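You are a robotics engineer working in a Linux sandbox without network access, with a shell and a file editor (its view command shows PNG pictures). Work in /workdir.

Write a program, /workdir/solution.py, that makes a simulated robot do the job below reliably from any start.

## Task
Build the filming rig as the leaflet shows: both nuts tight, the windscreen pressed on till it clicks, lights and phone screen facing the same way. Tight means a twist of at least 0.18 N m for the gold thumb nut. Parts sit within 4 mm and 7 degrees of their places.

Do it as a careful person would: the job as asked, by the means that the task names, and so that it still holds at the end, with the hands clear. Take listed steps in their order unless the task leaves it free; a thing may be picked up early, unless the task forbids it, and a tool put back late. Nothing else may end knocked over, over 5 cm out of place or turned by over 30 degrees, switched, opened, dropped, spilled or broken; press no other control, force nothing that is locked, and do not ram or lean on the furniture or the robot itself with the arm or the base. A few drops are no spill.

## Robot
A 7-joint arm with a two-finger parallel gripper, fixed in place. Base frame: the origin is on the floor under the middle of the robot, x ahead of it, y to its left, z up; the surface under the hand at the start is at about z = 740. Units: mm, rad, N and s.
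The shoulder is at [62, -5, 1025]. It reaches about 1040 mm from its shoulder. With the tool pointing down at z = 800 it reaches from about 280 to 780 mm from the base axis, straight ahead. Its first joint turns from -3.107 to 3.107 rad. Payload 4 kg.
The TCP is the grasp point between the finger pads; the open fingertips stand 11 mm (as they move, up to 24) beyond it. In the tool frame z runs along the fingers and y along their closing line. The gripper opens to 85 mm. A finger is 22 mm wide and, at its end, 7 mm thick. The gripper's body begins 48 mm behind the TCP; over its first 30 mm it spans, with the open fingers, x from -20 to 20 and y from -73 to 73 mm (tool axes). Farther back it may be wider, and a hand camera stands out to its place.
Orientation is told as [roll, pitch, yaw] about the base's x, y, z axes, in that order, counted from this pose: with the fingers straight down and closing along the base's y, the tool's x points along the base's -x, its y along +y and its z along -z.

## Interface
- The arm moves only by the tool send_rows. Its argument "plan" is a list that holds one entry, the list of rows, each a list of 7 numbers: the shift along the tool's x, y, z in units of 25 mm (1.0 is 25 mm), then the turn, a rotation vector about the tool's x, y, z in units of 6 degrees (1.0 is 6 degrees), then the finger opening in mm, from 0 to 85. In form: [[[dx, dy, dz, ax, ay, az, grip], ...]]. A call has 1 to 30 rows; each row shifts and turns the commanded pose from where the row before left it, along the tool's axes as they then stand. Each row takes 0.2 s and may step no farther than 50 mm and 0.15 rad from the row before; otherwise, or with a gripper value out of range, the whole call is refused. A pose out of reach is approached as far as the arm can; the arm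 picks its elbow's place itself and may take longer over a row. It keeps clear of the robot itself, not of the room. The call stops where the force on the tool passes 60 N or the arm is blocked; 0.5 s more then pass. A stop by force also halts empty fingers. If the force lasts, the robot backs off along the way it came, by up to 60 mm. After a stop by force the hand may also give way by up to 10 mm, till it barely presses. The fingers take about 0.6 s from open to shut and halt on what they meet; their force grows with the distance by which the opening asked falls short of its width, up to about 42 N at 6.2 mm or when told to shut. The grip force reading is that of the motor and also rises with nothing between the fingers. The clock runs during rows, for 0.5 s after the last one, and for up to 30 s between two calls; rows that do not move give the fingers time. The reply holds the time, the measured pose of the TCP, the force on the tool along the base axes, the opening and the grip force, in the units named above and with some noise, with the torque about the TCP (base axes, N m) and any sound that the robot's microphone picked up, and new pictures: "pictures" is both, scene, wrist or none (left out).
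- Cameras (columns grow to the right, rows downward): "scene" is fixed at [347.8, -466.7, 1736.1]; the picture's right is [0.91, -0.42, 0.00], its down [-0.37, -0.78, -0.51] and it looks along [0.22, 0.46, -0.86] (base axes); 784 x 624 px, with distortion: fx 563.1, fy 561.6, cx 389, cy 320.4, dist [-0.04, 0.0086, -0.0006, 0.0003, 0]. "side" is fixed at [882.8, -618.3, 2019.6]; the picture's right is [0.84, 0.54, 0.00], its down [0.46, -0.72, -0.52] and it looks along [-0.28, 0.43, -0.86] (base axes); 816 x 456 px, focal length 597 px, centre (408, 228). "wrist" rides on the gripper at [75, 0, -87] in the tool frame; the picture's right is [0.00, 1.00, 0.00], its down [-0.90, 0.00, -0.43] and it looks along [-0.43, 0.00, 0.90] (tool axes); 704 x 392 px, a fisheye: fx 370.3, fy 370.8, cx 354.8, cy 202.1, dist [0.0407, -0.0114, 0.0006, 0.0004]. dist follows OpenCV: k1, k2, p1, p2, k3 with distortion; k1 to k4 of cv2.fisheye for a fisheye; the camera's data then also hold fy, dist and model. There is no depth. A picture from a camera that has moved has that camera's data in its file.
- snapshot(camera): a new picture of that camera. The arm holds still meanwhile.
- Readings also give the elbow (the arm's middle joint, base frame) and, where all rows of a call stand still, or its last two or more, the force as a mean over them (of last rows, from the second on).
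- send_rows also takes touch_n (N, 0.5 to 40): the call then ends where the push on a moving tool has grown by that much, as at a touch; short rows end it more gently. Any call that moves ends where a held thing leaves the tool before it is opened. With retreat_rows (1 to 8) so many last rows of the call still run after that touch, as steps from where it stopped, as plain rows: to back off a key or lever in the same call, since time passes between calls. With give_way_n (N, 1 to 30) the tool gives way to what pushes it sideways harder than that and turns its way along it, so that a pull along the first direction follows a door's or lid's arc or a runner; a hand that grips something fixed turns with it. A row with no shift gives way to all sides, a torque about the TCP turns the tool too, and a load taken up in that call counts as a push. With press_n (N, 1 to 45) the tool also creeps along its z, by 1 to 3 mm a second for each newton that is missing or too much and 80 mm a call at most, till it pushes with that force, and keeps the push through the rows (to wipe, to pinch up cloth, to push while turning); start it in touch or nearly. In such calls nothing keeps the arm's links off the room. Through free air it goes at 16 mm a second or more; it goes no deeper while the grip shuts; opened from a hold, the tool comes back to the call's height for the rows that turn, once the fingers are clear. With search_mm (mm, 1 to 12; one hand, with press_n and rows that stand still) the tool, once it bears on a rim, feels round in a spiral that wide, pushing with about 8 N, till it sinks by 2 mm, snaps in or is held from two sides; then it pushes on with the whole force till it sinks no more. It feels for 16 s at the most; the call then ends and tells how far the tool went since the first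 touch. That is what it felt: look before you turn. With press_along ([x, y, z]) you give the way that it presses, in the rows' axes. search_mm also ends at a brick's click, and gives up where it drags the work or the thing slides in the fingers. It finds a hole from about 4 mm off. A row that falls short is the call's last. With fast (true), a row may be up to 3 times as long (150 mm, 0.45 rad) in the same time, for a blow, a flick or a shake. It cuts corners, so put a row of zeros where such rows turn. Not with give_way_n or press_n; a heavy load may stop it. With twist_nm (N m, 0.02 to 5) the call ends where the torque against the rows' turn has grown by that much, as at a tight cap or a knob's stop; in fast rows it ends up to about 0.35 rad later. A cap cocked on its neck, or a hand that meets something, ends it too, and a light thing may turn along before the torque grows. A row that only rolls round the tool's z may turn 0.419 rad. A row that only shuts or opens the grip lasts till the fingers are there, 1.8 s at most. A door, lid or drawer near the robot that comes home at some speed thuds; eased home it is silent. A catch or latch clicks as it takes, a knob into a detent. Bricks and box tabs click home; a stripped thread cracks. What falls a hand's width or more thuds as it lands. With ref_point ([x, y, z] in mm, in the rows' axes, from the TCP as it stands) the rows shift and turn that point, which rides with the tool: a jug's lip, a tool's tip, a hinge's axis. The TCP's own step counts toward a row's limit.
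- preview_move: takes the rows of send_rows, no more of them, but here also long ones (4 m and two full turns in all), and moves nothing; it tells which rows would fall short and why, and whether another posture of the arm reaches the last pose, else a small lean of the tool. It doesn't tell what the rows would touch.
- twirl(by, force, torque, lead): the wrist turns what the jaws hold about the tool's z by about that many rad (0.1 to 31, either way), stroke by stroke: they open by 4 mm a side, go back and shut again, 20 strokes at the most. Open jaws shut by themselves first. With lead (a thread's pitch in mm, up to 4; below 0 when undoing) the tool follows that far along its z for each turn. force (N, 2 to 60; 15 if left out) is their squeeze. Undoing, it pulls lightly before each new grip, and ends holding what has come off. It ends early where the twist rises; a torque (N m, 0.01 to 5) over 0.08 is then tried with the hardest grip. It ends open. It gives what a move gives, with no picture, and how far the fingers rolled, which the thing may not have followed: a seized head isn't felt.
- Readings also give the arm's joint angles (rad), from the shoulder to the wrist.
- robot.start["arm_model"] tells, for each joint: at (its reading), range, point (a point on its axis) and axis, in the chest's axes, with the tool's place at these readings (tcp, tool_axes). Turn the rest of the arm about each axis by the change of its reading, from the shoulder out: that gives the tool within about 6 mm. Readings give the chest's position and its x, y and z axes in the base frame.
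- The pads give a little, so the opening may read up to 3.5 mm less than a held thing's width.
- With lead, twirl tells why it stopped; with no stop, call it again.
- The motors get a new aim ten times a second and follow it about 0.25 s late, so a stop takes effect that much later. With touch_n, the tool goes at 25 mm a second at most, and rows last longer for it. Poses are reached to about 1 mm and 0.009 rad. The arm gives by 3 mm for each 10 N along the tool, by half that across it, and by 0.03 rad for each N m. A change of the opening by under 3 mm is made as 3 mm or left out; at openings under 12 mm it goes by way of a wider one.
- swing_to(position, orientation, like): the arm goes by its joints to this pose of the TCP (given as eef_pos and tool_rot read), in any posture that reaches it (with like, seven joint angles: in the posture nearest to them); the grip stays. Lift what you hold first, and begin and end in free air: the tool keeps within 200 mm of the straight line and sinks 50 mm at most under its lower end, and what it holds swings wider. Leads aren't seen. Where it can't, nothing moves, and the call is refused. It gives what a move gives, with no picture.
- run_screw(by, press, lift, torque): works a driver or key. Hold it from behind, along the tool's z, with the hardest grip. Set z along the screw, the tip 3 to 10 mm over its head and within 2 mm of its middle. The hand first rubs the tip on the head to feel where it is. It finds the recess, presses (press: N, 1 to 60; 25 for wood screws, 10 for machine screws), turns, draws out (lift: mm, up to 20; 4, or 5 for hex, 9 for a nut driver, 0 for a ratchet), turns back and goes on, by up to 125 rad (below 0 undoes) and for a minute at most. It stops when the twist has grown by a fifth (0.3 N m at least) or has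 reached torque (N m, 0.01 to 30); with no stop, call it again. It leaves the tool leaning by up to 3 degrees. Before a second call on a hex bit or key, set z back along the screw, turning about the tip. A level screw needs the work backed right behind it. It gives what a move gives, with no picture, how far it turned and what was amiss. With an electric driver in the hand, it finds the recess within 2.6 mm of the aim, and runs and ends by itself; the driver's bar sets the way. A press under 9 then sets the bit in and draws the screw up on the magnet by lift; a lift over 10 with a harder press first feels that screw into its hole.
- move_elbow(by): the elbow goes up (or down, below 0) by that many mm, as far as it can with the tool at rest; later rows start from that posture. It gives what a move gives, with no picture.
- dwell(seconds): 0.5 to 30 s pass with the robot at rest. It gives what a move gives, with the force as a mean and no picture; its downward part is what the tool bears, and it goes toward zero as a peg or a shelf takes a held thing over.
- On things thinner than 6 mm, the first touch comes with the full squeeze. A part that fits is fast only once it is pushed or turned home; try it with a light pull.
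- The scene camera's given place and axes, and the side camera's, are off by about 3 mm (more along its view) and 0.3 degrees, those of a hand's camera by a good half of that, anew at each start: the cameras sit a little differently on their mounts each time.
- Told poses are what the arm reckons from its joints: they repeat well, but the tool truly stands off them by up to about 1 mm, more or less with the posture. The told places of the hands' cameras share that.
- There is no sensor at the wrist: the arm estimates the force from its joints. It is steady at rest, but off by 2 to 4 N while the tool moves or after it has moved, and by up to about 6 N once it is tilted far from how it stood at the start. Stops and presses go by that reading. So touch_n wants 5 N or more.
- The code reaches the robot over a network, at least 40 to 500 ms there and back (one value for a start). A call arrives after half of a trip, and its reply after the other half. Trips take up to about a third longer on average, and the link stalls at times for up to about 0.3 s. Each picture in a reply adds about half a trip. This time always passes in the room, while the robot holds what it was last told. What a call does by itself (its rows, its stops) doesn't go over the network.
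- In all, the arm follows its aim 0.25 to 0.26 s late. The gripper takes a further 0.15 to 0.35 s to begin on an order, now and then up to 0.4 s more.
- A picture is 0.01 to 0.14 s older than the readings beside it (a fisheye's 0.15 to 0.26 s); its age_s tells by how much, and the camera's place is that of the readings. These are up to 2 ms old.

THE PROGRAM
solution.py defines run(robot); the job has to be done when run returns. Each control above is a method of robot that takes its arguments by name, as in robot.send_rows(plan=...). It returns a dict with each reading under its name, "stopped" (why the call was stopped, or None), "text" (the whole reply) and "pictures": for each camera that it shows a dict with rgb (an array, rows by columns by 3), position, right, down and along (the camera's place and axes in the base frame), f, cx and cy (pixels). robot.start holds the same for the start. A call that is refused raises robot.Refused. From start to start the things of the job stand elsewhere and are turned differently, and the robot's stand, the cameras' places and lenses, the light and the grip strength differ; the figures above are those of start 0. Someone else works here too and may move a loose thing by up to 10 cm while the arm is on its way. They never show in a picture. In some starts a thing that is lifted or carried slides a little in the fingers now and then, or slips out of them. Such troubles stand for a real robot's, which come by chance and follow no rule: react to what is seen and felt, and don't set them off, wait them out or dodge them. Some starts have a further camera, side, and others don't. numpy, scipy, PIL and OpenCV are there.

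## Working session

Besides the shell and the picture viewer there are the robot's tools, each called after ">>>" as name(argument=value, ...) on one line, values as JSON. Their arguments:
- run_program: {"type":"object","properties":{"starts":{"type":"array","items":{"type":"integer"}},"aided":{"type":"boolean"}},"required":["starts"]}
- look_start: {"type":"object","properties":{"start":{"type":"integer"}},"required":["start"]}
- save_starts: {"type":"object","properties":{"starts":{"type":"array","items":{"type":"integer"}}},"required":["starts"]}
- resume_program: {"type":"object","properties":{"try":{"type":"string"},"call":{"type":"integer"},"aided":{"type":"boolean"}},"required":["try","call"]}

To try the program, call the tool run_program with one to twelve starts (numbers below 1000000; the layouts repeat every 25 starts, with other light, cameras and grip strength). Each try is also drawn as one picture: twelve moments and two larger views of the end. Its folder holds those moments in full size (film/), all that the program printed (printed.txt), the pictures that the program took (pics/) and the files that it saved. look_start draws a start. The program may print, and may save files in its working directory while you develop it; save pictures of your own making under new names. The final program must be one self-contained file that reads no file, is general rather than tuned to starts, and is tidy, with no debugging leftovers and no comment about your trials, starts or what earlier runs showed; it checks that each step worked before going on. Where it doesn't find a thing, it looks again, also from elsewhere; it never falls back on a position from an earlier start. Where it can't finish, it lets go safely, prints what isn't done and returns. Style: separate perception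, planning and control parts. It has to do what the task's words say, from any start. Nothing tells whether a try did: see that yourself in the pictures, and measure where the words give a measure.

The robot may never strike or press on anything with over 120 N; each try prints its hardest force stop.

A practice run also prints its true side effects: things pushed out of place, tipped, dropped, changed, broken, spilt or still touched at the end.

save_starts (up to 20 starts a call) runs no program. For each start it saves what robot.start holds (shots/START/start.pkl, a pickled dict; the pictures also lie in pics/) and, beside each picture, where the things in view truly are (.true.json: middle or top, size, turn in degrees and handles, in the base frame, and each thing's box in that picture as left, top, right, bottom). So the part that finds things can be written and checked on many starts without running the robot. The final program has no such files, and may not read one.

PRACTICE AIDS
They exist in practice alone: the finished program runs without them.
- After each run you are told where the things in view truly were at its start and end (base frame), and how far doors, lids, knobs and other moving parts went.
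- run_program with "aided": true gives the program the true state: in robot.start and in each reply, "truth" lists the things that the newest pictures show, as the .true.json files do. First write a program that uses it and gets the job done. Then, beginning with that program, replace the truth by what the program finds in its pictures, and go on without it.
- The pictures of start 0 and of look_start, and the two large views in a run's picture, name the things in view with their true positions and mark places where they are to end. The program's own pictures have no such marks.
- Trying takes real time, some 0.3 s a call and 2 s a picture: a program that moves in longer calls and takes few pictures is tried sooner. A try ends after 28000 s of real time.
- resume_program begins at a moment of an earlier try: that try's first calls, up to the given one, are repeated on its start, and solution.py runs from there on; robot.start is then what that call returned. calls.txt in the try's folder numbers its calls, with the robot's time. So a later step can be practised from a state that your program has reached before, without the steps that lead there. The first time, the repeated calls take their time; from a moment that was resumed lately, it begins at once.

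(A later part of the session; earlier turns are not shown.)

```bash
cd /workdir && cat src/00_head.py src/10_geometry.py src/20_parts.py
```

```text
"""Builds the filming rig of the leaflet."""
import contextlib
import copy
import functools
import itertools
import math
from dataclasses import dataclass, field, replace

import cv2
import numpy as np
from scipy.linalg import block_diag
from scipy.spatial.transform import Rotation

# =====================================================================================
# Geometry: poses (4 x 4 matrices, mm) and solid shapes
# =====================================================================================

X, Y, Z = np.eye(3)
DEG = math.pi / 180


def norm(v):
    return np.sqrt((np.asarray(v, float) ** 2).sum(-1))


def unit(v):
    v = np.asarray(v, float)
    return v / np.maximum(norm(v), 1e-12)[..., None]


def turn(rotvec):
    return cv2.Rodrigues(np.asarray(rotvec, float))[0]


def rotvec_of(rot):
    return Rotation.from_matrix(rot).as_rotvec()


def pose(pos=(0, 0, 0), rot=None):
    out = np.eye(4)
    out[:3, 3] = pos
    if rot is not None:
        out[:3, :3] = rot
    return out


def inv(frame):
    return pose(-frame[:3, :3].T @ frame[:3, 3], frame[:3, :3].T)


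def apply(frame, points):
    return np.asarray(points, float) @ frame[:3, :3].T + frame[:3, 3]


def shifted(frame, by):
    return pose(frame[:3, 3] + by, frame[:3, :3])


def turned_about(frame, rotvec, pivot):
    rot = turn(rotvec)
    return pose(pivot - rot @ pivot, rot) @ frame


def swing_between(a, b):
    """The shortest rotation vector that takes direction a to direction b."""
    axis = np.cross(a, b)
    if norm(axis) < 1e-9:
        axis = 1e-12 * np.cross(a, X if abs(a[0]) < 0.9 else Y)
    return axis / norm(axis) * math.atan2(norm(axis), np.dot(a, b))


def angle_between(a, b):
    return math.acos(np.clip((np.trace(a[:3, :3].T @ b[:3, :3]) - 1) / 2, -1, 1))


def tilt_of(frame, axis=Z):
    return math.acos(np.clip(frame[:3, 2] @ axis, -1, 1))


def heading(angle):
    return np.array([math.cos(angle), math.sin(angle), 0.0])


def bearing_of(direction):
    return math.atan2(direction[1], direction[0])


def spread(lo, hi, step):
    """The middles of equal cells, about `step` long, that fill lo..hi."""
    count = max(1, int((hi - lo) / step + 0.687))
    return lo + (np.arange(count) + 0.5) * (hi - lo) / count


def outline(half_x, half_y, corner, step):
    """Points on a rounded rectangle in the xy plane, with their outward normals."""
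    points, normals = [], []
    for quarter in range(4):
        out, along = heading(quarter * math.pi / 2), heading((quarter + 1) * math.pi / 2)
        far, wide = (half_x, half_y) if quarter % 2 == 0 else (half_y, half_x)
        if wide - corner > 0.4:
            for s in spread(corner - wide, wide - corner, step):
                points.append(out * far + along * s)
                normals.append(out)
        if corner > 0.9:
            hub = out * (far - corner) + along * (wide - corner)
            for a in spread(0, math.pi / 2, min(step / corner, 0.6)):
                normals.append(out * math.cos(a) + along * math.sin(a))
                points.append(hub + corner * normals[-1])
    return np.array(points), np.array(normals)


HALF_TURN = np.diag([-1.0, -1.0, 1.0, 1.0])
AXIS_FRAMES = {'z': np.eye(3), 'y': np.array([X, -Z, Y]).T, 'x': np.array([Y, Z, X]).T}
SLABS = np.array([X, Y, Z, unit(X + Y), unit(X - Y)])


class Solids:
    """A set of prisms with rounded rectangular sections."""

    def __init__(self, centre=(), rot=(), half=(), corner=()):
        self.centre = np.asarray(centre, float).reshape(-1, 3)
        self.rot = np.asarray(rot, float).reshape(-1, 3, 3)
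        self.half = np.asarray(half, float).reshape(-1, 3)
        self.corner = np.asarray(corner, float).reshape(-1)

    def __len__(self):
        return len(self.corner)

    def __getitem__(self, which):
        return Solids(self.centre[which], self.rot[which], self.half[which], self.corner[which])

    @staticmethod
    def union(sets):
        sets = [Solids(), *sets]
        return Solids(*(np.concatenate([getattr(s, k) for s in sets]) for k in ('centre', 'rot', 'half', 'corner')))

    def moved(self, frame):
        return Solids(apply(frame, self.centre), frame[:3, :3] @ self.rot, self.half, self.corner)

    def local(self, points):
        flat = points @ self.rot.transpose(1, 0, 2).reshape(3, -1)
        return flat.reshape(len(points), len(self), 3) - np.einsum('mi,mij->mj', self.centre, self.rot)

    def distances(self, points):
        """Signed distance of each point (rows) from each prism (columns)."""
        q = np.abs(self.local(points)) - self.half
        a, b = q[..., 0] + self.corner, q[..., 1] + self.corner
        flat = np.hypot(np.maximum(a, 0), np.maximum(b, 0)) + np.minimum(np.maximum(a, b), 0) - self.corner
        return np.hypot(np.maximum(flat, 0), np.maximum(q[..., 2], 0)) + np.minimum(np.maximum(flat, q[..., 2]), 0)

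    def near(self, point, radius):
        return self[self.distances(np.asarray(point, float)[None])[0] < radius]

    def crossed(self, eye, points):
        """Whether the line from the eye to each point (rows) passes through each prism (columns)."""
        diagonal = (self.half[:, 0] + self.half[:, 1] - 2 * self.corner) / math.sqrt(2) + self.corner
        limit = np.column_stack([self.half, diagonal, diagonal]).astype(np.float32)
        start = (self.local(eye[None]) @ SLABS.T).astype(np.float32)
        way = (self.local(points) @ SLABS.T).astype(np.float32) - start
        way[np.abs(way) < 1e-6] = 1e-6
        middle, reach = -start / way, limit / np.abs(way)
        return np.maximum((middle - reach).max(2), 0) < np.minimum((middle + reach).min(2), 1)


class Shape:
    """A rigid thing: prisms for collisions and shadowing, and the lines that a camera sees on it."""

    def __init__(self, step, colour='any'):
        self.step, self.colour = step, colour
        self.solids = Solids()
        self.colours = []
        self.lines = np.zeros((0, 12))     # point, two face normals, bevel, weight, prism
        self.barrels = np.zeros((0, 9))    # point on the axis, axis, radius, weight, prism

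    def prism(self, centre, size, axis='z', corner=0.0, bevel=0.0, colour=None, weight=1.0, rot=None):
        """Adds a prism; `size` is along the shape's axes, or those of `rot`; `bevel` may differ for its two ends."""
        half = np.abs(AXIS_FRAMES[axis].T @ np.asarray(size, float)) / 2
        frame = pose(centre, AXIS_FRAMES[axis] if rot is None else rot @ AXIS_FRAMES[axis])
        index = len(self.solids)
        self.solids = Solids.union([self.solids, Solids(centre, frame[:3, :3], half, corner)])
        self.colours.append(colour or self.colour)
        if not weight:
            return self
        points, normals = outline(half[0], half[1], corner, self.step)
        bevels = np.broadcast_to(bevel, 2)
        for side, end_bevel in zip((-1, 1), bevels):
            self._lines(frame, points + side * half[2] * Z, normals, side * Z, end_bevel, weight, index)
        along = spread(bevels[0] - half[2], half[2] - bevels[1], self.step)[:, None] * Z
        if corner >= half[:2].max() - 1e-6:
            self._barrels(frame, along, corner, weight, index)
        else:
            for sx, sy in itertools.product((1, -1), repeat=2):
                self._lines(frame, along + half * (sx, sy, 0), sx * X, sy * Y, max(corner, *bevels), weight, index)
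        return self

    def box(self, xs, ys, zs, **style):
        """A prism between the given limits; a single number stands for a width about zero."""
        spans = np.array([(-s / 2, s / 2) if np.isscalar(s) else s for s in (xs, ys, zs)], float)
        return self.prism(spans.mean(1), np.abs(spans[:, 1] - spans[:, 0]), **style)

    def rod(self, diameter, zs, x=0.0, y=0.0, **style):
        size = (diameter, diameter, zs[1] - zs[0])
        return self.prism((x, y, (zs[0] + zs[1]) / 2), size, corner=diameter / 2, **style)

    def mouth(self, centre, width, corner=0.0, facing=Z, depth=None, bevel=0.0, weight=1.0):
        """The rim of a hole in a face."""
        points, normals = outline(width / 2, (depth or width) / 2, corner, min(self.step, width / 4))
        self._lines(pose(centre, turn(swing_between(Z, facing))), points, -normals, Z, bevel, weight, -1)
        return self

    def hoop(self, centre, outer, inner, thickness, bevel, colour):
        """A ring about the y axis."""
        frame, middle = pose(centre, AXIS_FRAMES['y']), (outer + inner) / 4
        for a in spread(0, 2 * math.pi, math.pi / 8):
            rot = turn(a * Y)
            size = ((outer - inner) / 2 - 3, thickness - 1, 0.42 * middle)
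            self.prism(centre + rot @ X * (middle - 0.3), size, corner=2, colour=colour, weight=0, rot=rot)
        for (radius, out), side in itertools.product(((outer / 2, 1), (inner / 2, -1)), (1, -1)):
            points, normals = outline(radius, radius, radius, self.step)
            self._lines(frame, points + side * thickness / 2 * Z, out * normals, side * Z, bevel, 1, -1)
        return self

    def _lines(self, frame, points, first, second, bevel, weight, index):
        normals = [np.broadcast_to(n @ frame[:3, :3].T, points.shape) for n in (first, second)]
        rest = np.tile((bevel, weight, index), (len(points), 1))
        self.lines = np.vstack([self.lines, np.hstack([apply(frame, points), *normals, rest])])

    def _barrels(self, frame, points, radius, weight, index):
        rest = np.tile((*frame[:3, 2], radius, weight, index), (len(points), 1))
        self.barrels = np.vstack([self.barrels, np.hstack([apply(frame, points), rest])])

    def all_contours(self, eye):
        """Each line sample as seen from the eye: point, direction, outward normal, weight (0: averted), prism."""
        point, first, second = self.lines[:, 0:3], self.lines[:, 3:6], self.lines[:, 6:9]
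        bevel, weight, prism = self.lines[:, 9:].T
        hub = point - bevel[:, None] * (first + second)
        sight = unit(eye - point)
        a, b = (sight * first).sum(1), (sight * second).sum(1)
        crease = (a > 0) & (b > 0)
        out = unit(np.where(crease[:, None], first + second, first * np.abs(b)[:, None] + second * np.abs(a)[:, None]))
        weight = weight * ((a > 0) | (b > 0)) * np.where(crease, np.clip(1 - bevel / 2.5, 0, 1), 1)
        axis, radius = self.barrels[:, 3:6], self.barrels[:, 6:7]
        sight = eye - self.barrels[:, :3]
        sight = sight - (sight * axis).sum(1)[:, None] * axis
        lean = np.minimum(radius / np.maximum(norm(sight), 1e-6)[:, None], 1)
        across = np.cross(axis, unit(sight)) * np.sqrt(1 - lean ** 2)
        flanks = [unit(sight) * lean + side * across for side in (1, -1)]
        flank_weight = self.barrels[:, 7] * (lean[:, 0] < 0.6)
        return (np.vstack([hub + bevel[:, None] * out] + [self.barrels[:, :3] + radius * f for f in flanks]),
                np.vstack([np.cross(first, second), axis, axis]), np.vstack([out] + flanks),
                np.concatenate([weight, flank_weight, flank_weight]),
                np.concatenate([prism, self.barrels[:, 8], self.barrels[:, 8]]).astype(int))

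    def contours(self, eye):
        """The line samples that the eye sees: points, directions, outward normals, weights and their numbers."""
        point, along, out, weight, prism = self.all_contours(eye)
        keep = np.flatnonzero(weight > 0)
        hit = self.solids.crossed(eye, point[keep] + 0.35 * out[keep])
        keep = keep[~(hit & (np.arange(len(self.solids)) != prism[keep, None])).any(1)]
        return point[keep], along[keep], out[keep], weight[keep], keep

    def skin(self, step):
        """Points all over the outer surface, with normals and the prism that each lies on."""
        found = []
        for i, (centre, rot, half, corner) in enumerate(
                zip(self.solids.centre, self.solids.rot, self.solids.half, self.solids.corner)):
            rim, normals = outline(half[0], half[1], corner, step)
            levels = np.linspace(-half[2], half[2], 2 + int(2 * half[2] / step))
            lid = np.array([(x, y, 0) for x in spread(-half[0], half[0], step) for y in spread(-half[1], half[1], step)])
            lid = lid[norm(np.maximum(np.abs(lid[:, :2]) - half[:2] + corner, 0)) <= corner]
            patches = [(rim + z * Z, normals) for z in levels]
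            patches += [(lid + s * half[2] * Z, np.tile(s * Z, (len(lid), 1))) for s in (1, -1)]
            found += [np.column_stack([p @ rot.T + centre, n @ rot.T, np.full(len(p), i)]) for p, n in patches]
        found = np.vstack(found)
        found = found[self.solids.distances(found[:, :3] + 0.3 * found[:, 3:6]).min(1) > 0]
        return found[:, :3], found[:, 3:6], found[:, 6].astype(int)


# =====================================================================================
# What is known beforehand: the hand, the parts and the leaflet's plan
# =====================================================================================

TABLE_Z = 740.0
SHOULDER = np.array([60.0, 0.0, 1025.0])
CAMERA_MOUNT = pose((75, 0, -87), turn(-0.4446 * Y) @ turn(math.pi / 2 * Z))
WIDEST = 85.0
PIXEL_MIDDLE = 0.5


def tip_reach(opening):
    """How far the fingertips stand beyond the TCP."""
    return math.sqrt(54.02 ** 2 - (opening / 2 - 6.82) ** 2) - 29.46


def finger_shape(opening):
    shape, tip, inner = Shape(3), tip_reach(opening), opening / 2
    for side in (1, -1):
        shape.box(22, (side * inner, side * (inner + 1.4)), (tip - 37.3, tip), weight=0.3)
        shape.box(22, (side * (inner + 1.4), side * (inner + 7)), (tip - 37.3, tip))
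        shape.box(16, (side * (inner + 7.1), side * (inner + 14)), (tip - 45, tip - 7), weight=0)
        shape.box(40, (side * (inner + 2), side * (inner + 19)), (tip - 58, tip - 38), weight=0)
        shape.box(28, (side * (inner + 17), side * (inner + 33)), (tip - 58, tip - 41), axis='x', corner=6, weight=0)
        for width, near, far in ((28, (inner + 25.5, tip - 50), (59, -65 - 0.26 * opening)),
                                 (40, (inner + 8, tip - 45), (13, -75))):
            near, far = (np.array([0, side * y, z]) for y, z in (near, far))
            shape.prism((near + far) / 2, (width, 15, norm(far - near) + 8), weight=0,
                        rot=turn(swing_between(Z, unit(near - far))))
    return shape.box(40, 136, (-95, -58), weight=0)


def wrist_shape():
    """The hand behind the fingers, with its camera."""
    shape = Shape(20).box(42, 88, (-95, -48), weight=0).rod(80, (-170, -95), weight=0).rod(100, (-350, -170), weight=0)
    shape.box((66, 100), 34, (-116, -81), weight=0).box((30, 70), 34, (-122, -92), weight=0)
    return shape.box((30, 82), 92, (-162, -132), weight=0).box((-58, -30), 36, (-122, -78), weight=0)


@dataclass
class Hold:
    """A way to take a part: the fingers close along `axis` (None: any way across z) on the spot."""
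    axis: np.ndarray
    width: float
    spot: tuple
    depths: tuple          # how far the fingertips may go beyond the spot, best first
    cost: float = 0.0


@dataclass(eq=False)
class Kind:
    """A sort of thing. Its frame has z up and the front toward -y when it sits in the rig."""
    name: str
    shape: Shape
    turns: int = 1                                   # it looks the same so many times in a turn about z; 0: round
    downs: tuple = (-Z,)                             # its directions that may point down when it lies on the table
    holds: tuple = ()
    faces: dict = field(default_factory=dict)        # colours of the front (-1) and back (1), if they differ

    def __post_init__(self):
        corners = self.shape.skin(25)[0]
        self.middle, self.size = (corners.max(0) + corners.min(0)) / 2, np.ptp(corners, axis=0)
        self.radius = norm(corners - self.middle).max()
        self.skin, self.normals, prisms = self.shape.skin(max(4.0, self.radius / 14))
        self.paint = np.array([self.shape.colours[i] for i in prisms], dtype='U12')
        for side, colour in self.faces.items():
            self.paint[self.normals[:, 1] * side > 0.95] = colour

    @property
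    def stands(self):
        """Whether the first of its ways to rest on the table is about upright."""
        return bool(unit(self.downs[0])[2] < -0.8)

    def alike(self, frame):
        """All poses that cannot be told from this one."""
        count = self.turns or 12
        return [frame @ pose(rot=turn(2 * math.pi * i / count * Z)) for i in range(count)]

    def resting(self, down, place=(0, 0), yaw=0.0):
        """Its pose when it lies on the table with its middle over the place."""
        rot = turn(yaw * Z) @ turn(swing_between(unit(down), -Z))
        x, y, _ = rot @ self.middle
        return pose((place[0] - x, place[1] - y, TABLE_Z - (self.skin @ rot[2]).min()), rot)


@dataclass(eq=False)
class Thing:
    kind: Kind
    frame: np.ndarray
    seat: object = None    # set once it is part of the rig
    failed: tuple = ()     # tool poses, in its frame, of grasps that did not work

    @property
    def middle(self):
        return apply(self.frame, self.kind.middle)

    @property
    def solids(self):
        return self.kind.shape.solids.moved(self.frame)


def pegged(colour, neck_top):
    shape = Shape(3, colour).box(12, 12, (-15, 1), bevel=1).box(20, 20, (0, 3.7), bevel=0.5)
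    return shape.rod(12, (3.7, neck_top))


def base_shape():
    shape = Shape(5, 'grey').box(200, 110, (2, PLATE_TOP), corner=20, bevel=1)
    for side in (1, -1):
        shape.rod(20, (PLATE_TOP, POST_TOP), x=side * POST_X, bevel=0.5, colour='copper', weight=2)
        shape.rod(8, (POST_TOP, STUD_TOP - 3), x=side * POST_X).rod(6, (STUD_TOP - 3, STUD_TOP), x=side * POST_X)
        shape.box((side * 45.6, side * 48.6), 53.4, (PLATE_TOP, BAY_TOP))
        for flank in (1, -1):
            shape.box((side * 16, side * 48.6), (flank * 23.7, flank * 26.7), (PLATE_TOP, BAY_TOP))
    return shape


def bar_shape():
    shape = Shape(6, 'pink').box(390, 30, (0, BAR_TOP), corner=8.4, bevel=0.5)
    for x in (0, 118, -118, 178, -178):
        shape.mouth((x, 0, BAR_TOP), 12.1)
    for x in (POST_X, -POST_X):
        shape.mouth((x, 0, BAR_TOP), 8.4, 4.2)
    return shape


def cradle_shape():
    shape = pegged('blue', 18).box(77, 18, (18, 22), bevel=0.3)
    for side in (1, -1):
        shape.box((side * 34.5, side * 38.5), 18, (18, 52), bevel=0.3)
        for flank in (1, -1):
            shape.box((side * 22.5, side * 38.5), (flank * 4.9, flank * 9), (18, 48), weight=0.5)
            shape.box((side * 22.5, side * 38.5), (flank * 7.4, flank * 9), (48, 52), weight=0.7)
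    return shape


def fill_light_shape():
    shape = pegged('grey', 16).box(62, (-4.3, 8.8), (16, 66), bevel=1).box(62, (-11.6, -4.3), (16, 20), bevel=0.3)
    for side in (1, -1):
        shape.box((side * 22.5, side * 31), (-11.6, -8.8), (16, 60))
        shape.box((side * 27.5, side * 31), (-11.6, -4.3), (16, 60), weight=0.5)
    return shape.mouth((0, -4.4, 42), 51, 0, -Y, depth=39)


def mount_shape():
    shape = pegged('red', 11.6).rod(32, (11.6, 46), bevel=0.3).mouth((0, 0, 46), 26.5, 13.25)
    shape.box(10, (-32.5, -14), (12, 19.5), bevel=0.3).box(15, (-47.5, -32.5), (12, 27.7), bevel=0.3)
    return shape.mouth((0, -40, 27.7), 6.4)


def pop_shield_shape():
    shape = Shape(3, 'dark').box(6, 6, (-14, 1), bevel=0.5).box(12, 12, (0, 2.5), bevel=0.3).rod(5.3, (2.5, 50))
    shape.prism((0, 0, 76), (54, 6, 54), 'y', 27, 1)
    for side in (1, -1):
        shape.mouth((0, 3 * side, 76), 45.8, 22.9, side * Y, weight=0.4)
    return shape


def peg_block_shape():
    shape = Shape(6, 'wood').box(310, 60, (0, 22), corner=5, bevel=0.5)
    for x in (-50, 8, 70):
        shape.mouth((x, 0, 22), 12.4)
    return shape


def leaflet_shape():
    lean = turn(-35 * DEG * X)
    shape = Shape(12).box(420, (-96, -95), (0, 1)).box(416, (-90, 96), (0, 1), weight=0)
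    for side in (1, -1):
        shape.prism((side * 209.5, -37.5, 82), (1, 1, 200), rot=lean)
    shape.prism((0, 0, 133.5), (416, 1, 320), rot=lean, weight=0)
    return shape.prism((0, -75.5, 27.6), (414, 3, 58), rot=lean, colour='paper', weight=0)


PLATE_TOP, BAY_TOP, POST_X, POST_TOP, STUD_TOP, BAR_TOP = 14.0, 22.0, 70.0, 66.0, 91.0, 16.0

TABLE = Kind('table', Shape(25, 'grey').box(1200, 800, (0, 0.2)), 2)
LEAFLET = Kind('leaflet', leaflet_shape())
PEG_BLOCK = Kind('peg block', peg_block_shape())
SLOTTED_BLOCK = Kind('slotted block', Shape(5, 'wood').box(162, 52, (0, 24), bevel=0.5), 2)
BASE = Kind('base', base_shape(), 2)
BATTERY = Kind('battery', Shape(4, 'white').box(90, 46, (0, 24), corner=4.5, bevel=4), 2, (-Z, Y),
               (Hold(Y, 46, (0, 0, 13), (7, 3, 0)), Hold(Z, 24, (0, 0, 12), (10, 4), 3)))
BAR = Kind('bar', bar_shape(), 2, (-Z,), (Hold(Y, 30, (0, 0, 8), (6, 4, 2, 0)),))
NUT = Kind('thumb nut', Shape(2.5, 'gold').rod(28, (0, 15), bevel=1.5).mouth((0, 0, 0), 9, 4.5, -Z), 0, (-Z, Z, X),
           (Hold(None, 28, (0, 0, 8), (5.5, 3.5)),))
RING_LIGHT = Kind('ring light', pegged('dark', 17).hoop(81 * Z, 130, 86, 18.4, 4.3, 'grey'), 1, (Y, -Y),
                  (Hold(Y, 18.4, (0, 0, 135), (14,)), Hold(X, 22, (54, 0, 81), (8, 3, -1), 3),
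                   Hold(X, 22, (-54, 0, 81), (8, 3, -1), 3)), {-1: 'white', 1: 'dark'})
CRADLE = Kind('phone cradle', cradle_shape(), 2, (-Z, Y + 0.02 * Z, Z, X, X - Z),
              (Hold(X, 77, (0, 0, 37), (12, 6, 2, -1)), Hold(Y, 18, (30, 0, 38), (10, 4), 2),
               Hold(Y, 18, (-30, 0, 38), (10, 4), 2)))
FILL_LIGHT = Kind('fill light', fill_light_shape(), 1, (-Z, -Y, Y + 0.02 * Z, X, -X, Z),
                  (Hold(X, 62, (0, 0, 54), (5, 2, -1)), Hold(X, 62, (0, 0, 42), (8, 2, -1)),
                   Hold(Y, 13.1, (0, 2.25, 50), (10, 4), 1), Hold(Y, 20.4, (26, -1.4, 48), (12,), 1.5),
                   Hold(Y, 20.4, (-26, -1.4, 48), (12,), 1.5)))
MOUNT = Kind('microphone mount', mount_shape(), 1, ((0, -0.53, -0.85), (1, -0.2, 0), (-1, -0.2, 0), Z, -Z),
             (Hold(X, 32, (0, 0, 32), (12, 7, 2)), Hold(Y, 32, (0, 0, 38), (8, 4, 0), 2)))
FILTER = Kind('light filter', Shape(3, 'yellow').box(54, 3, (0, 45), axis='y', corner=1)
              .box(23.5, 3, (38, 68), axis='y', corner=5), 2, (Y,),
              (Hold(Y, 3, (0, 0, 59), (8, 5, 2)), Hold(X, 23.5, (0, 0, 58), (6, 0, -4, -7), 4)))
MICROPHONE = Kind('microphone', Shape(3, 'any').rod(21.6, (0, 72)).rod(21.6, (72, 102), bevel=3.5, colour='dusk'), 0,
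                  (-Z, X), (Hold(None, 21.6, (0, 0, 85), (12, 6, 1)),))
PHONE = Kind('phone', Shape(4, 'purple').box(68, 9, (0, 136), axis='y', corner=9, bevel=2)
             .mouth((0, -4.5, 68), 62.4, 6, -Y, depth=127), 1, (Y, -Y),
             (Hold(X, 68, (0, 0, 116), (14,)), Hold(Y, 9, (0, 0, 118), (14,), 0.5),
              Hold(X, 68, (0, 0, 80), (2, -1, -4), 3)), {-1: 'not purple'})
POP_SHIELD = Kind('pop shield', pop_shield_shape(), 2, (Y + 0.03 * Z,),
                  (Hold(Y, 6, (0, 0, 88), (12, 6)), Hold(X, 54, (0, 0, 76), (8, 1, -2, -5.5), 3)))
WINDSCREEN = Kind('windscreen', Shape(3, 'orange').rod(40, (0, 40), bevel=(0.5, 9.5)).mouth((0, 0, 0), 22, 11, -Z),
                  0, (-Z, Z, X), (Hold(None, 40, (0, 0, 24), (12, 8, 3)),))

# Where the blocks keep parts: the part, the block, and the place in the block's frame.
STORES = [(kind, PEG_BLOCK, (x, 0, 22)) for kind in (RING_LIGHT, POP_SHIELD) for x in (135, -135)]
STORES += [(kind, SLOTTED_BLOCK, (side * x, 0, 6))
           for kind, x in ((PHONE, 61), (FILTER, -9), (MICROPHONE, -55)) for side in (1, -1)]


@dataclass(eq=False)
class Seat:
    """Where the leaflet puts a part, in its host's frame. Within one panel of the leaflet the order is free."""
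    panel: int
    kind: Kind
    host: Kind
    place: tuple
    entry: float    # how deep the part enters
    push: float     # N that it may be pushed home with, without tipping the rig


MIC_FOOT, WINDSCREEN_FOOT = 16.0, 78.0
SEATS = [
    Seat(2, BATTERY, BASE, (0, 0, PLATE_TOP), BAY_TOP - PLATE_TOP, 35),
    Seat(3, BAR, BASE, (0, 0, POST_TOP), STUD_TOP - POST_TOP, 20),
    Seat(4, NUT, BAR, (POST_X, 0, BAR_TOP), STUD_TOP - POST_TOP - BAR_TOP, 0),
    Seat(4, NUT, BAR, (-POST_X, 0, BAR_TOP), STUD_TOP - POST_TOP - BAR_TOP, 0),
    Seat(5, MOUNT, BAR, (118, 0, BAR_TOP), 15, 30),
    Seat(5, FILL_LIGHT, BAR, (178, 0, BAR_TOP), 15, 20),
    Seat(5, CRADLE, BAR, (0, 0, BAR_TOP), 15, 30),
    Seat(5, RING_LIGHT, BAR, (-178, 0, BAR_TOP), 15, 20),
    Seat(6, MICROPHONE, MOUNT, (0, 0, MIC_FOOT), 46 - MIC_FOOT, 30),
    Seat(6, PHONE, CRADLE, (0, 0, 22), 30, 25),
    Seat(6, FILTER, FILL_LIGHT, (0, -6.4, 20), 46, 22),
    Seat(7, POP_SHIELD, MOUNT, (0, -40, 27.7), 14, 20),
    Seat(7, WINDSCREEN, MICROPHONE, (0, 0, WINDSCREEN_FOOT), 102 - WINDSCREEN_FOOT, 42),
]
```

```bash
cd /workdir && cat src/30_camera.py src/40_finding.py
```

```text
# =====================================================================================
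# Perception: pictures, and fitting the shapes' lines to their edges
# =====================================================================================

# Hue and its leeway in degrees, range of saturation, range of brightness against the table's.
COLOURS = {
    'pink': (330, 32, (0.08, 0.9), (0, 9)), 'blue': (215, 22, (0.3, 2), (0, 9)), 'red': (2, 15, (0.4, 2), (0, 9)),
    'yellow': (52, 16, (0.3, 2), (0, 9)), 'orange': (26, 17, (0.5, 2), (0, 9)), 'purple': (268, 25, (0.2, 2), (0.3, 9)),
    'wood': (33, 16, (0.13, 0.9), (0, 9)), 'copper': (15, 25, (0.12, 2), (0, 9)), 'gold': (46, 18, (0.13, 2), (0, 9)),
    'white': (0, 999, (-1, 0.2), (0.9, 9)), 'paper': (0, 999, (-1, 0.3), (0.9, 9)), 'grey': (0, 999, (-1, 0.25), (-1, 9)),
    'dark': (0, 999, (-1, 2), (-1, 0.65)), 'dusk': (0, 999, (-1, 0.35), (-1, 0.9)),
    'any': (0, 999, (-1, 2), (-1, 9)),
}


def camera_frame(picture):
    u, _, vt = np.linalg.svd(np.array([picture[k] for k in ('right', 'down', 'along')], float).T)
    return pose(picture['position'], u @ vt)


class View:
    """One picture with its camera; a picture of the hand camera also knows where the hand stood."""

    def __init__(self, picture, tool=None, opening=None, load=None):
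        self.rgb = np.ascontiguousarray(picture['rgb'], np.uint8)
        self.told = camera_frame(picture)
        self.frame = self.told
        self.focal = np.array([picture['f'], picture.get('fy', picture['f'])], float)
        self.middle = np.array([picture['cx'], picture['cy']], float) - PIXEL_MIDDLE
        self.dist = np.array(picture.get('dist', np.zeros(5)), float)
        self.fisheye = picture.get('model') == 'fisheye'
        self.size = np.array(self.rgb.shape[1::-1])
        self.tool, self.opening, self.load = tool, opening, load or Solids()
        self.cache = {}

    @property
    def eye(self):
        return self.frame[:3, 3]

    def correct(self, mount_error):
        self.frame = self.told @ mount_error
        self.cache.pop('hand', None)

    def from_hand(self):
        """The same picture with the tool frame as its world, and the hand's load not masked out."""
        view = copy.copy(self)
        view.frame, view.tool, view.load, view.cache = inv(self.tool) @ self.frame, np.eye(4), Solids(), {}
        return view

    def project(self, points):
        q = (np.asarray(points, float) - self.eye) @ self.frame[:3, :3]
        k = self.dist
        if self.fisheye:
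            radius = np.maximum(np.hypot(q[..., 0], q[..., 1]), 1e-9)
            angle = np.minimum(np.arctan2(radius, q[..., 2]), 1.5)
            s = angle ** 2
            flat = q[..., :2] * (angle * (1 + s * (k[0] + s * (k[1] + s * (k[2] + s * k[3])))) / radius)[..., None]
        else:
            flat = np.clip(q[..., :2] / np.maximum(q[..., 2:], 1e-3), -2, 2)
            x, y = flat[..., 0], flat[..., 1]
            s = x * x + y * y
            gain = 1 + s * (k[0] + s * (k[1] + s * k[4]))
            flat = np.stack([x * gain + 2 * k[2] * x * y + k[3] * (s + 2 * x * x),
                             y * gain + k[2] * (s + 2 * y * y) + 2 * k[3] * x * y], -1)
        return flat * self.focal + self.middle

    def rays(self, pixels):
        flat = ((np.asarray(pixels, float) - self.middle) / self.focal).reshape(-1, 1, 2)
        undistort = cv2.fisheye.undistortPoints if self.fisheye else cv2.undistortPoints
        flat = undistort(flat, np.eye(3), self.dist).reshape(-1, 2)
        return unit(np.column_stack([flat, np.ones(len(flat))])) @ self.frame[:3, :3].T

    def on_level(self, pixels, z):
        rays = self.rays(pixels)
        return self.eye + rays * ((z - self.eye[2]) / np.minimum(rays[:, 2:], -1e-3))

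    def inside(self, pixels, border=3):
        return ((pixels >= border) & (pixels <= self.size - 1 - border)).all(-1)

    def flow(self, points):
        """The points' pixels, and the pixels' derivatives (n x 2 x 3) by the points."""
        pixels = self.project(points[:, None] + np.vstack([np.zeros(3), 0.01 * np.eye(3)]))
        return pixels[:, 0], (pixels[:, 1:] - pixels[:, :1]).transpose(0, 2, 1) / 0.01

    def shows(self, points, others=None):
        """Which points are in the picture and hidden neither by the hand nor by the other solids."""
        pixels = self.project(points)
        seen = self.inside(pixels)
        if self.tool is not None:
            seen &= lookup(self.hand_mask(), pixels) == 0
        if others is not None and len(others) and seen.any():
            seen[seen] = ~others.crossed(self.eye, points[seen]).any(1)
        return seen

    def silhouette(self, solids, grow=0):
        mask = np.zeros(self.rgb.shape[:2], np.uint8)
        signs = np.array(list(itertools.product((-1, 0, 1), repeat=3)))
        for centre, rot, half, corner in zip(solids.centre, solids.rot, solids.half, solids.corner):
            cut = 0.6 * corner
            points = np.vstack([signs * (half - cut * X), signs * (half - cut * Y)]) @ rot.T + centre
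            points = points[(points - self.eye) @ self.frame[:3, 2] > 5]
            if len(points) > 2:
                cv2.fillConvexPoly(mask, cv2.convexHull(np.rint(self.project(points)).astype(np.int32)), 1)
        return cv2.dilate(mask, disc(grow)) if grow else mask

    def hand_mask(self):
        if 'hand' not in self.cache:
            self.cache['hand'] = (self.silhouette(finger_shape(self.opening).solids.moved(self.tool), 5)
                                  | self.silhouette(self.load.moved(self.tool), 4))
        return self.cache['hand']

    def tones(self):
        """Lightness and two colour differences, lightly smoothed."""
        if 'tones' not in self.cache:
            r, g, b = cv2.GaussianBlur(self.rgb.astype(np.float32), (0, 0), 0.6).transpose(2, 0, 1)
            self.cache['tones'] = np.dstack([(r + 2 * g + b) / 4, 0.6 * (r - g), 0.6 * ((r + g) / 2 - b)])
        return self.cache['tones']

    def likeness(self, colour):
        """How much each pixel looks like the colour (0..1), with the grey table as the reference."""
        if colour.startswith('not '):
            return 1 - self.likeness(colour[4:])
        if 'hsv' not in self.cache:
            rgb = cv2.GaussianBlur(self.rgb.astype(np.float32), (0, 0), 0.8) + 4
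            some = rgb[::4, ::4][self.hand_mask()[::4, ::4] == 0]
            plain = some[(np.ptp(some, axis=1) < 0.2 * some.max(1)) & (some.max(1) > 50)]
            grey = np.median(plain, axis=0) if len(plain) > 200 else np.full(3, 150, np.float32)
            self.cache['hsv'] = cv2.cvtColor(rgb / grey, cv2.COLOR_RGB2HSV)
            self.cache['glare'] = np.clip((np.median(rgb, axis=2) - 235) / 25, 0, 0.6)
        if colour not in self.cache:
            hue, saturation, value = self.cache['hsv'].transpose(2, 0, 1)
            middle, width, (pale, rich), (dim, bright) = COLOURS[colour]
            terms = [(width - np.abs((hue - middle + 180) % 360 - 180)) / 8, (saturation - pale) / 0.08,
                     (rich - saturation) / 0.08, (value - dim) / 0.25, (bright - value) / 0.25]
            floor = self.cache['glare'] if bright > 1 else 0
            self.cache[colour] = np.clip(np.minimum.reduce(terms) + 0.5, floor, 1).astype(np.float16)
        return self.cache[colour]

    def edges_across(self, pixels, normals, reach):
        """Strength of the edges on a line through each pixel; gives the offsets and a row of strengths each."""
        offsets = np.arange(-reach - 1.5, reach + 1.6, 0.5)
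        along = normals[:, ::-1] * (1, -1)
        grid = (pixels[:, None, None] + normals[:, None, None] * offsets[:, None]
                + along[:, None, None] * np.array([-2.0, -1, 0, 1, 2])[:, None, None]).astype(np.float32)
        tones = cv2.remap(self.tones(), grid.reshape(len(pixels), -1, 2), None, cv2.INTER_LINEAR,
                          borderMode=cv2.BORDER_REPLICATE).reshape(len(pixels), 5, -1, 3).mean(1)
        return offsets[2:-2], norm(tones[:, 4:] + tones[:, 3:-1] - tones[:, 1:-3] - tones[:, :-4]) / 3


def disc(radius):
    return cv2.getStructuringElement(cv2.MORPH_ELLIPSE, (2 * radius + 1, 2 * radius + 1))


def lookup(image, pixels):
    index = np.rint(pixels).astype(int)
    return image[np.clip(index[..., 1], 0, image.shape[0] - 1), np.clip(index[..., 0], 0, image.shape[1] - 1)]


@dataclass
class Matches:
    """Line samples of a shape, paired with the picture's edges."""
    points: np.ndarray     # in the base frame
    slope: np.ndarray      # pixels across the line for each mm that the point moves
    gap: np.ndarray        # pixels from the line to the edge
    weight: np.ndarray     # of the line
    trust: np.ndarray      # 0..1, of the edge
    number: np.ndarray


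def match_edges(view, shape, frame, reach, others=None, own_hand=False):
    """Looks up to `reach` pixels to both sides of each visible line for its edge."""
    points, along, _, weight, number = shape.contours(apply(inv(frame), view.eye))
    points, along = apply(frame, points), along @ frame[:3, :3].T
    keep = view.inside(view.project(points)) if own_hand else view.shows(points, others)
    keep &= norm(np.cross(unit(points - view.eye), along)) > 0.25
    if keep.sum() < 4:
        return None
    points, along, weight, number = points[keep], along[keep], weight[keep], number[keep]
    pixels, flow = view.flow(points)
    run = np.einsum('nij,nj->ni', flow, along)
    normals = unit(run[:, ::-1] * (-1, 1))
    offsets, strength = view.edges_across(pixels, normals, reach)
    before, here, after = strength[:, :-2], strength[:, 1:-1], strength[:, 2:]
    trust = np.clip((here - 1.5) / 4, 0, 1) * (here >= before) * (here > after)
    best = (trust * here ** 0.3 * np.exp(-1.5 * (offsets[1:-1] / reach) ** 2)).argmax(1)
    rows = np.arange(len(best))
    before, here, after = before[rows, best], here[rows, best], after[rows, best]
    gap = offsets[1:-1][best] + np.clip(0.25 * (after - before) / np.maximum(2 * here - before - after, 1e-6), -0.5, 0.5)
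    weight = weight * np.minimum(norm(run) * shape.step / 4, 1)
    return Matches(points, np.einsum('ni,nij->nj', normals, flow), gap, weight, trust[rows, best], number)


def twist_columns(matches, pivot):
    return np.hstack([matches.slope, np.cross(matches.points - pivot, matches.slope)])


def twisted(frame, twist, pivot):
    return shifted(turned_about(frame, twist[3:], pivot), twist[:3])


def robust_step(columns, gap, weight, scale, stiffness, strain):
    """Least squares that discounts outliers, with springs (stiffness) that are already strained."""
    step = np.zeros(columns.shape[1])
    for softness in (2, 1.4, 1, 1):
        w = weight / (1 + ((gap - columns @ step) / (scale * softness)) ** 2) ** 2
        normal = columns.T @ (columns * w[:, None]) + stiffness
        step = np.linalg.solve(normal, columns.T @ (w * gap) - stiffness @ strain)
    return step, normal


def springs(shift, angle, rot=np.eye(3)):
    """Stiffness for a pose that may be off by these mm and radians along the axes of rot."""
    out = np.zeros((6, 6))
    out[:3, :3] = rot @ np.diag(np.broadcast_to(shift, 3) ** -2.0) @ rot.T
    out[3:, 3:] = rot @ np.diag(np.broadcast_to(angle, 3) ** -2.0) @ rot.T
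    return out


@dataclass
class Fit:
    frame: np.ndarray
    score: float = 0.0      # share of the visible lines that lie on edges
    amount: float = 0.0     # how much line was visible
    normal: np.ndarray = None
    colour: float = 0.0     # share of the visible surface that has its colour


def rating(fit):
    return fit.score * fit.colour * fit.amount / (fit.amount + 6)


def fit_pose(shape, frame, views, stiffness, reaches=(6, 4, 2.5, 2), others=None, anchor=None, middle=None):
    """Moves a shape until its lines lie on the edges of the views; springs tie its middle to the anchor pose."""
    middle = shape.solids.centre.mean(0) if middle is None else middle
    anchor = frame if anchor is None else anchor
    fit = Fit(frame)
    for reach in reaches:
        found = [m for m in (match_edges(v, shape, frame, reach, others) for v in views) if m]
        if not found:
            return Fit(frame)
        pivot = apply(frame, middle)
        columns = np.vstack([twist_columns(m, pivot) for m in found])
        gap, weight, trust = (np.concatenate([getattr(m, k) for m in found]) for k in ('gap', 'weight', 'trust'))
        strain = np.concatenate([pivot - apply(anchor, middle), rotvec_of(frame[:3, :3] @ anchor[:3, :3].T)])
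        step, normal = robust_step(columns, gap, weight * trust, 0.4 * reach, stiffness, strain)
        frame = twisted(frame, step, pivot)
        hits = trust * np.exp(-0.5 * ((gap - columns @ step) / 0.8) ** 2)
        fit = Fit(frame, (weight * hits).sum() / weight.sum(), weight.sum(), normal)
    return fit



# =====================================================================================
# Perception: finding things
# =====================================================================================

LYING = springs((30, 30, 0.4), (0.002, 0.002, 0.5))
LOOSE = springs(15, 0.3)
STORED = springs((3, 3, 0.6), (0.02, 0.02, 0.04))


class Field:
    """Views laid over one another on level planes: edges and colours add up in the plane where they truly lie."""

    def __init__(self, views, low, high, cell, known):
        self.views, self.low, self.cell = views, np.asarray(low[:2], float), cell
        self.shape = tuple(4 * np.ceil((high[:2] - self.low) / (4 * cell)).astype(int))
        self.usable, self.tones, self.levels = [], [], {}
        for view in views:
            usable = 1 - np.maximum(view.hand_mask(), view.silhouette(known, 1))
            self.usable.append(np.pad(usable[3:-3, 3:-3], 3))
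            blur = 0.4 * cell * view.focal[0] / (view.eye[2] - TABLE_Z)
            self.tones.append(cv2.GaussianBlur(view.tones(), (0, 0), blur))

    def places(self, cells):
        return self.low + (np.asarray(cells) + 0.5) * self.cell

    def average(self, z, images, convert=lambda image: image):
        blocks = np.stack(np.meshgrid(*(np.arange(1.5, n, 4) for n in self.shape), indexing='ij'), -1)
        points = np.dstack([self.places(blocks), np.full(blocks.shape[:2], z)])
        total, count = 0, 0.25
        for view, usable, image in zip(self.views, self.usable, images):
            steep = (view.eye[2] - z) / norm(points - view.eye)
            grid = cv2.resize(np.dstack([view.project(points), steep]).astype(np.float32), self.shape[::-1])
            pixels = np.ascontiguousarray(grid[..., :2])
            weight = cv2.remap(usable, pixels, None, cv2.INTER_NEAREST) * np.maximum(grid[..., 2], 0)
            flat = cv2.remap(image, pixels, None, cv2.INTER_LINEAR, borderMode=cv2.BORDER_REPLICATE)
            total, count = total + weight * convert(flat), count + weight
        return total / count

    def edges(self, z):
        if z not in self.levels:
            sharp = self.average(z, self.tones, edge_directions)
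            soft = cv2.GaussianBlur(np.dstack([sharp.real, sharp.imag]).astype(np.float32), (3, 3), 0.7)
            self.levels[z] = soft.view(np.complex64).ravel()
        return self.levels[z]

    def colour(self, name, z):
        return self.average(z, [view.likeness(name).astype(np.float32) for view in self.views])


def edge_directions(tones):
    """Edges as complex numbers: the angle is twice that of the gradient, the size nears 1 for a clear edge."""
    gradient = (cv2.Sobel(tones, -1, 0, 1) + 1j * cv2.Sobel(tones, -1, 1, 0)) / 8
    doubled = gradient[..., 0] ** 2 + gradient[..., 1] ** 2 + gradient[..., 2] ** 2
    return doubled / (np.abs(doubled) + 9)


def level_lines(kind, frame, count=90):
    """Samples of the nearly level lines that a thing shows from above: points, directions and weights."""
    eyes = [(TABLE_Z + 450) * Z + 200 * heading(a) for a in spread(0, 2 * math.pi, 1.3)]
    seen = [kind.shape.contours(apply(inv(frame), eye)) for eye in eyes]
    points, along, weight = (np.concatenate([s[i] for s in seen]) for i in (0, 1, 3))
    along = along @ frame[:3, :3].T
    weight = weight * (np.abs(along[:, 2]) < 0.85)
    bearing = np.rint(np.arctan2(along[:, 1], along[:, 0]) / (math.pi / 4)).astype(int) % 4
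    weight /= np.sqrt(np.bincount(bearing, weight)[bearing] + 1)
    chosen = np.random.default_rng(0).choice(len(points), count, p=weight / weight.sum())
    return apply(frame, points[chosen]), along[chosen]


def top_patch(kind, frame):
    """The main colour that a thing shows from above, and samples of where it has it."""
    top = kind.normals @ frame[2, :3] > 0.5
    names, counts = np.unique(kind.paint[top], return_counts=True)
    colour = names[(counts * (names != 'any')).argmax()]
    skin = apply(frame, kind.skin[top & (kind.paint == colour)])
    return colour, skin[np.random.default_rng(0).integers(len(skin), size=30)]


def lying_guesses(kind, down, plane, allowed, count):
    """The poses in which the thing's lines and colour, with this side down, agree best with the field."""
    frame = kind.resting(down)
    points, along = level_lines(kind, frame)
    levels = TABLE_Z + 2.5 * plane.cell * np.rint((points[:, 2] - TABLE_Z) / (2.5 * plane.cell))
    colour, patch = top_patch(kind, frame)
    tint = plane.colour(colour, patch[:, 2].mean())
    radius = int(norm(np.vstack([points, patch])[:, :2]).max() / plane.cell) + 2
    cells = np.mgrid[radius:plane.shape[0] - radius, radius:plane.shape[1] - radius].reshape(2, -1).T
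    cells = cells[cells.sum(1) % 2 == 0]
    busy = np.abs(plane.edges(np.sort(levels)[len(levels) // 2])).reshape(plane.shape)
    for sign, reach in ((tint, radius // 2), (busy, radius)):
        cells = cells[cv2.dilate(sign, np.ones((2 * reach + 1,) * 2, np.uint8))[tuple(cells.T)] > 0.2]
    cells = cells[allowed(plane.places(cells))]
    if not len(cells):
        return []
    flat = cells @ (plane.shape[1], 1)
    span = 2 * math.pi / (kind.turns or 1e3) if abs(unit(down)[2]) > 0.99 else 2 * math.pi
    yaws = spread(0, span, min(0.2, 1.7 / radius))
    scores = np.zeros((len(yaws), len(cells)), np.float32)
    for score, yaw in zip(scores, yaws):
        rot = turn(yaw * Z)[:2, :2]
        lines, spots = (np.rint(p[:, :2] @ rot.T / plane.cell).astype(int) @ (plane.shape[1], 1) for p in (points, patch))
        wanted = (-np.exp(-2j * (np.arctan2(along[:, 1], along[:, 0]) + yaw))).astype(np.complex64)
        for z in np.unique(levels):
            score += (wanted[levels == z] @ plane.edges(z).take(lines[levels == z, None] + flat)).real
        score *= tint.take(spots[:, None] + flat).mean(0) / len(points)
    guesses = []
    for _ in range(count):
        row, column = np.unravel_index(scores.argmax(), scores.shape)
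        guesses.append((scores[row, column], kind.resting(down, plane.places(cells[column]), yaws[row])))
        apart = np.abs((yaws - yaws[row] + span / 2) % span - span / 2)
        scores[np.ix_(apart < 0.5, norm(cells - cells[column]) < max(4, 0.15 * radius))] = -1
    return guesses


def colour_agreement(kind, frame, views, others):
    """How well the visible surface has its colours (0..1); each colour counts about alike."""
    found = {}
    pick = np.random.default_rng(0).permutation(len(kind.skin))[:500]
    skin, normals, paint = kind.skin[pick], kind.normals[pick], kind.paint[pick]
    for view in views:
        eye = apply(inv(frame), view.eye)
        seen = (unit(eye - skin) * normals).sum(1) > 0.25
        seen[seen] = view.shows(apply(frame, skin[seen]), others)
        if seen.any():
            seen[seen] = ~kind.shape.solids.crossed(eye, skin[seen] + 1.5 * normals[seen]).any(1)
        for colour in np.unique(paint[seen]):
            pixels = view.project(apply(frame, skin[seen & (paint == colour)]))
            found.setdefault(colour, []).extend(lookup(view.likeness(colour), pixels).astype(float))
    weights = [math.sqrt(len(values)) for values in found.values()]
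    return float(np.average([np.mean(v) for v in found.values()], weights=weights)) if found else 0.0


def best_views(kind, frame, views, others, count):
    points = apply(frame, kind.skin[::max(1, len(kind.skin) // 25)])
    worth = [view.shows(points, others).mean() / norm(points.mean(0) - view.eye) for view in views]
    return [views[i] for i in np.argsort(worth)[::-1][:count] if worth[i] > 0]


def examine(kind, frame, views, others, stiffness, reaches=(6, 4, 2.5, 2), anchor=None, middle=None):
    """Fits a thing from a guessed pose on, and rates the result by its edges and colours."""
    others = others.near(apply(frame, kind.middle), kind.radius + 150)
    views = best_views(kind, frame, views, others, 8 if kind.radius > 250 else 4)
    fit = fit_pose(kind.shape, frame, views, stiffness, reaches, others, anchor, middle)
    fit.colour = colour_agreement(kind, fit.frame, views, others)
    return fit


def polished(kind, fit, views, others, stiffness, nudge=4.0):
    """A line may have caught the edge beside its own: tries again from poses close by."""
    middle = apply(fit.frame, kind.middle)
    starts = [shifted(fit.frame, nudge * way) for way in (X, Y, -X, -Y)]
    starts += [turned_about(fit.frame, side * 1.5 * nudge / kind.radius * Z, middle) for side in (1, -1)]
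    return max([fit] + [examine(kind, s, views, others, stiffness, (5, 4, 3, 2), fit.frame) for s in starts], key=rating)


def clashes(kind, frame, others):
    return len(others) > 0 and others.distances(apply(frame, kind.skin[::3])).min() < -4


def search(kind, plane, others, allowed, leaning=False):
    """The best fit of a thing that lies, or leans, somewhere in the field."""
    downs = kind.downs
    if leaning:
        downs = [turn(swing_between(-Z, unit(d))) @ (0.3 * way - Z) for d in downs for way in (X, Y, -X, -Y)]
    guesses = [lying_guesses(kind, down, plane, allowed, 10) for down in downs]
    ranked = sorted(((score * 0.95 ** rank, frame) for some in guesses for rank, (score, frame) in enumerate(some)),
                    key=lambda guess: -guess[0])
    fits, stiffness = [], LOOSE if leaning else LYING
    for score, frame in ranked[:30 if leaning else 14]:
        if score > 0.35 * ranked[0][0]:
            reach = 2 * plane.cell * max(v.focal[0] / norm(v.eye - frame[:3, 3]) for v in plane.views)
            fit = examine(kind, frame, plane.views, others, stiffness, (max(reach, 5), max(reach / 2, 4), 3, 2, 2))
            if not clashes(kind, fit.frame, others):
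                fits.append(fit)
    return polished(kind, max(fits, key=rating), plane.views, others, stiffness) if fits else Fit(np.eye(4))


def search_stores(kind, blocks, views, others):
    """The best fit of a part among the places where the blocks keep it."""
    yaws = np.arange(4 // (kind.turns or 4)) * math.pi / 2
    frames = [blocks[block] @ pose(place, turn(yaw * Z))
              for stored, block, place in STORES if stored is kind and block in blocks for yaw in yaws]
    return max((examine(kind, frame, views, others, STORED) for frame in frames), key=rating, default=Fit(np.eye(4)))


def calibrate(views, things=()):
    """How the hand camera truly sits against its told place: the finger pads must be where the hand has them,
    and the things (which are refitted) must be at the same place in all views."""
    ties = [springs(2.0, 0.005)] + [springs((30, 30, 0.7), (0.0005, 0.0005, 0.5))] * len(things)
    strain = np.zeros((len(ties), 6))
    for reach in (4, 3, 2, 2) if things else (9, 6, 4, 3, 2):
        found = []
        for view in views:
            error = inv(view.told) @ view.frame
            strain[0] = *error[:3, 3], *rotvec_of(error[:3, :3])
            seen = [match_edges(view, finger_shape(view.opening), view.tool, reach, own_hand=True)]
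            seen += [match_edges(view, thing.kind.shape, thing.frame, reach) for thing in things]
            for index, m in enumerate(seen):
                if m:
                    columns = np.zeros((len(m.gap), len(ties), 6))
                    columns[:, 0] = -(twist_columns(m, view.eye).reshape(-1, 3) @ view.frame[:3, :3]).reshape(-1, 6)
                    if index:
                        columns[:, index] = twist_columns(m, things[index - 1].frame[:3, 3])
                    found.append((columns.reshape(len(m.gap), -1), m.gap, m.weight * m.trust * (1 if index else 0.2)))
        step = robust_step(*map(np.concatenate, zip(*found)), 0.4 * reach, block_diag(*ties), strain.ravel())[0]
        strain += step.reshape(-1, 6)
        for thing, twist in zip(things, step.reshape(-1, 6)[1:]):
            thing.frame = twisted(thing.frame, twist, thing.frame[:3, 3])
        for view in views:
            view.correct(pose(strain[0, :3], turn(strain[0, 3:])))
    return pose(strain[0, :3], turn(strain[0, 3:]))
```

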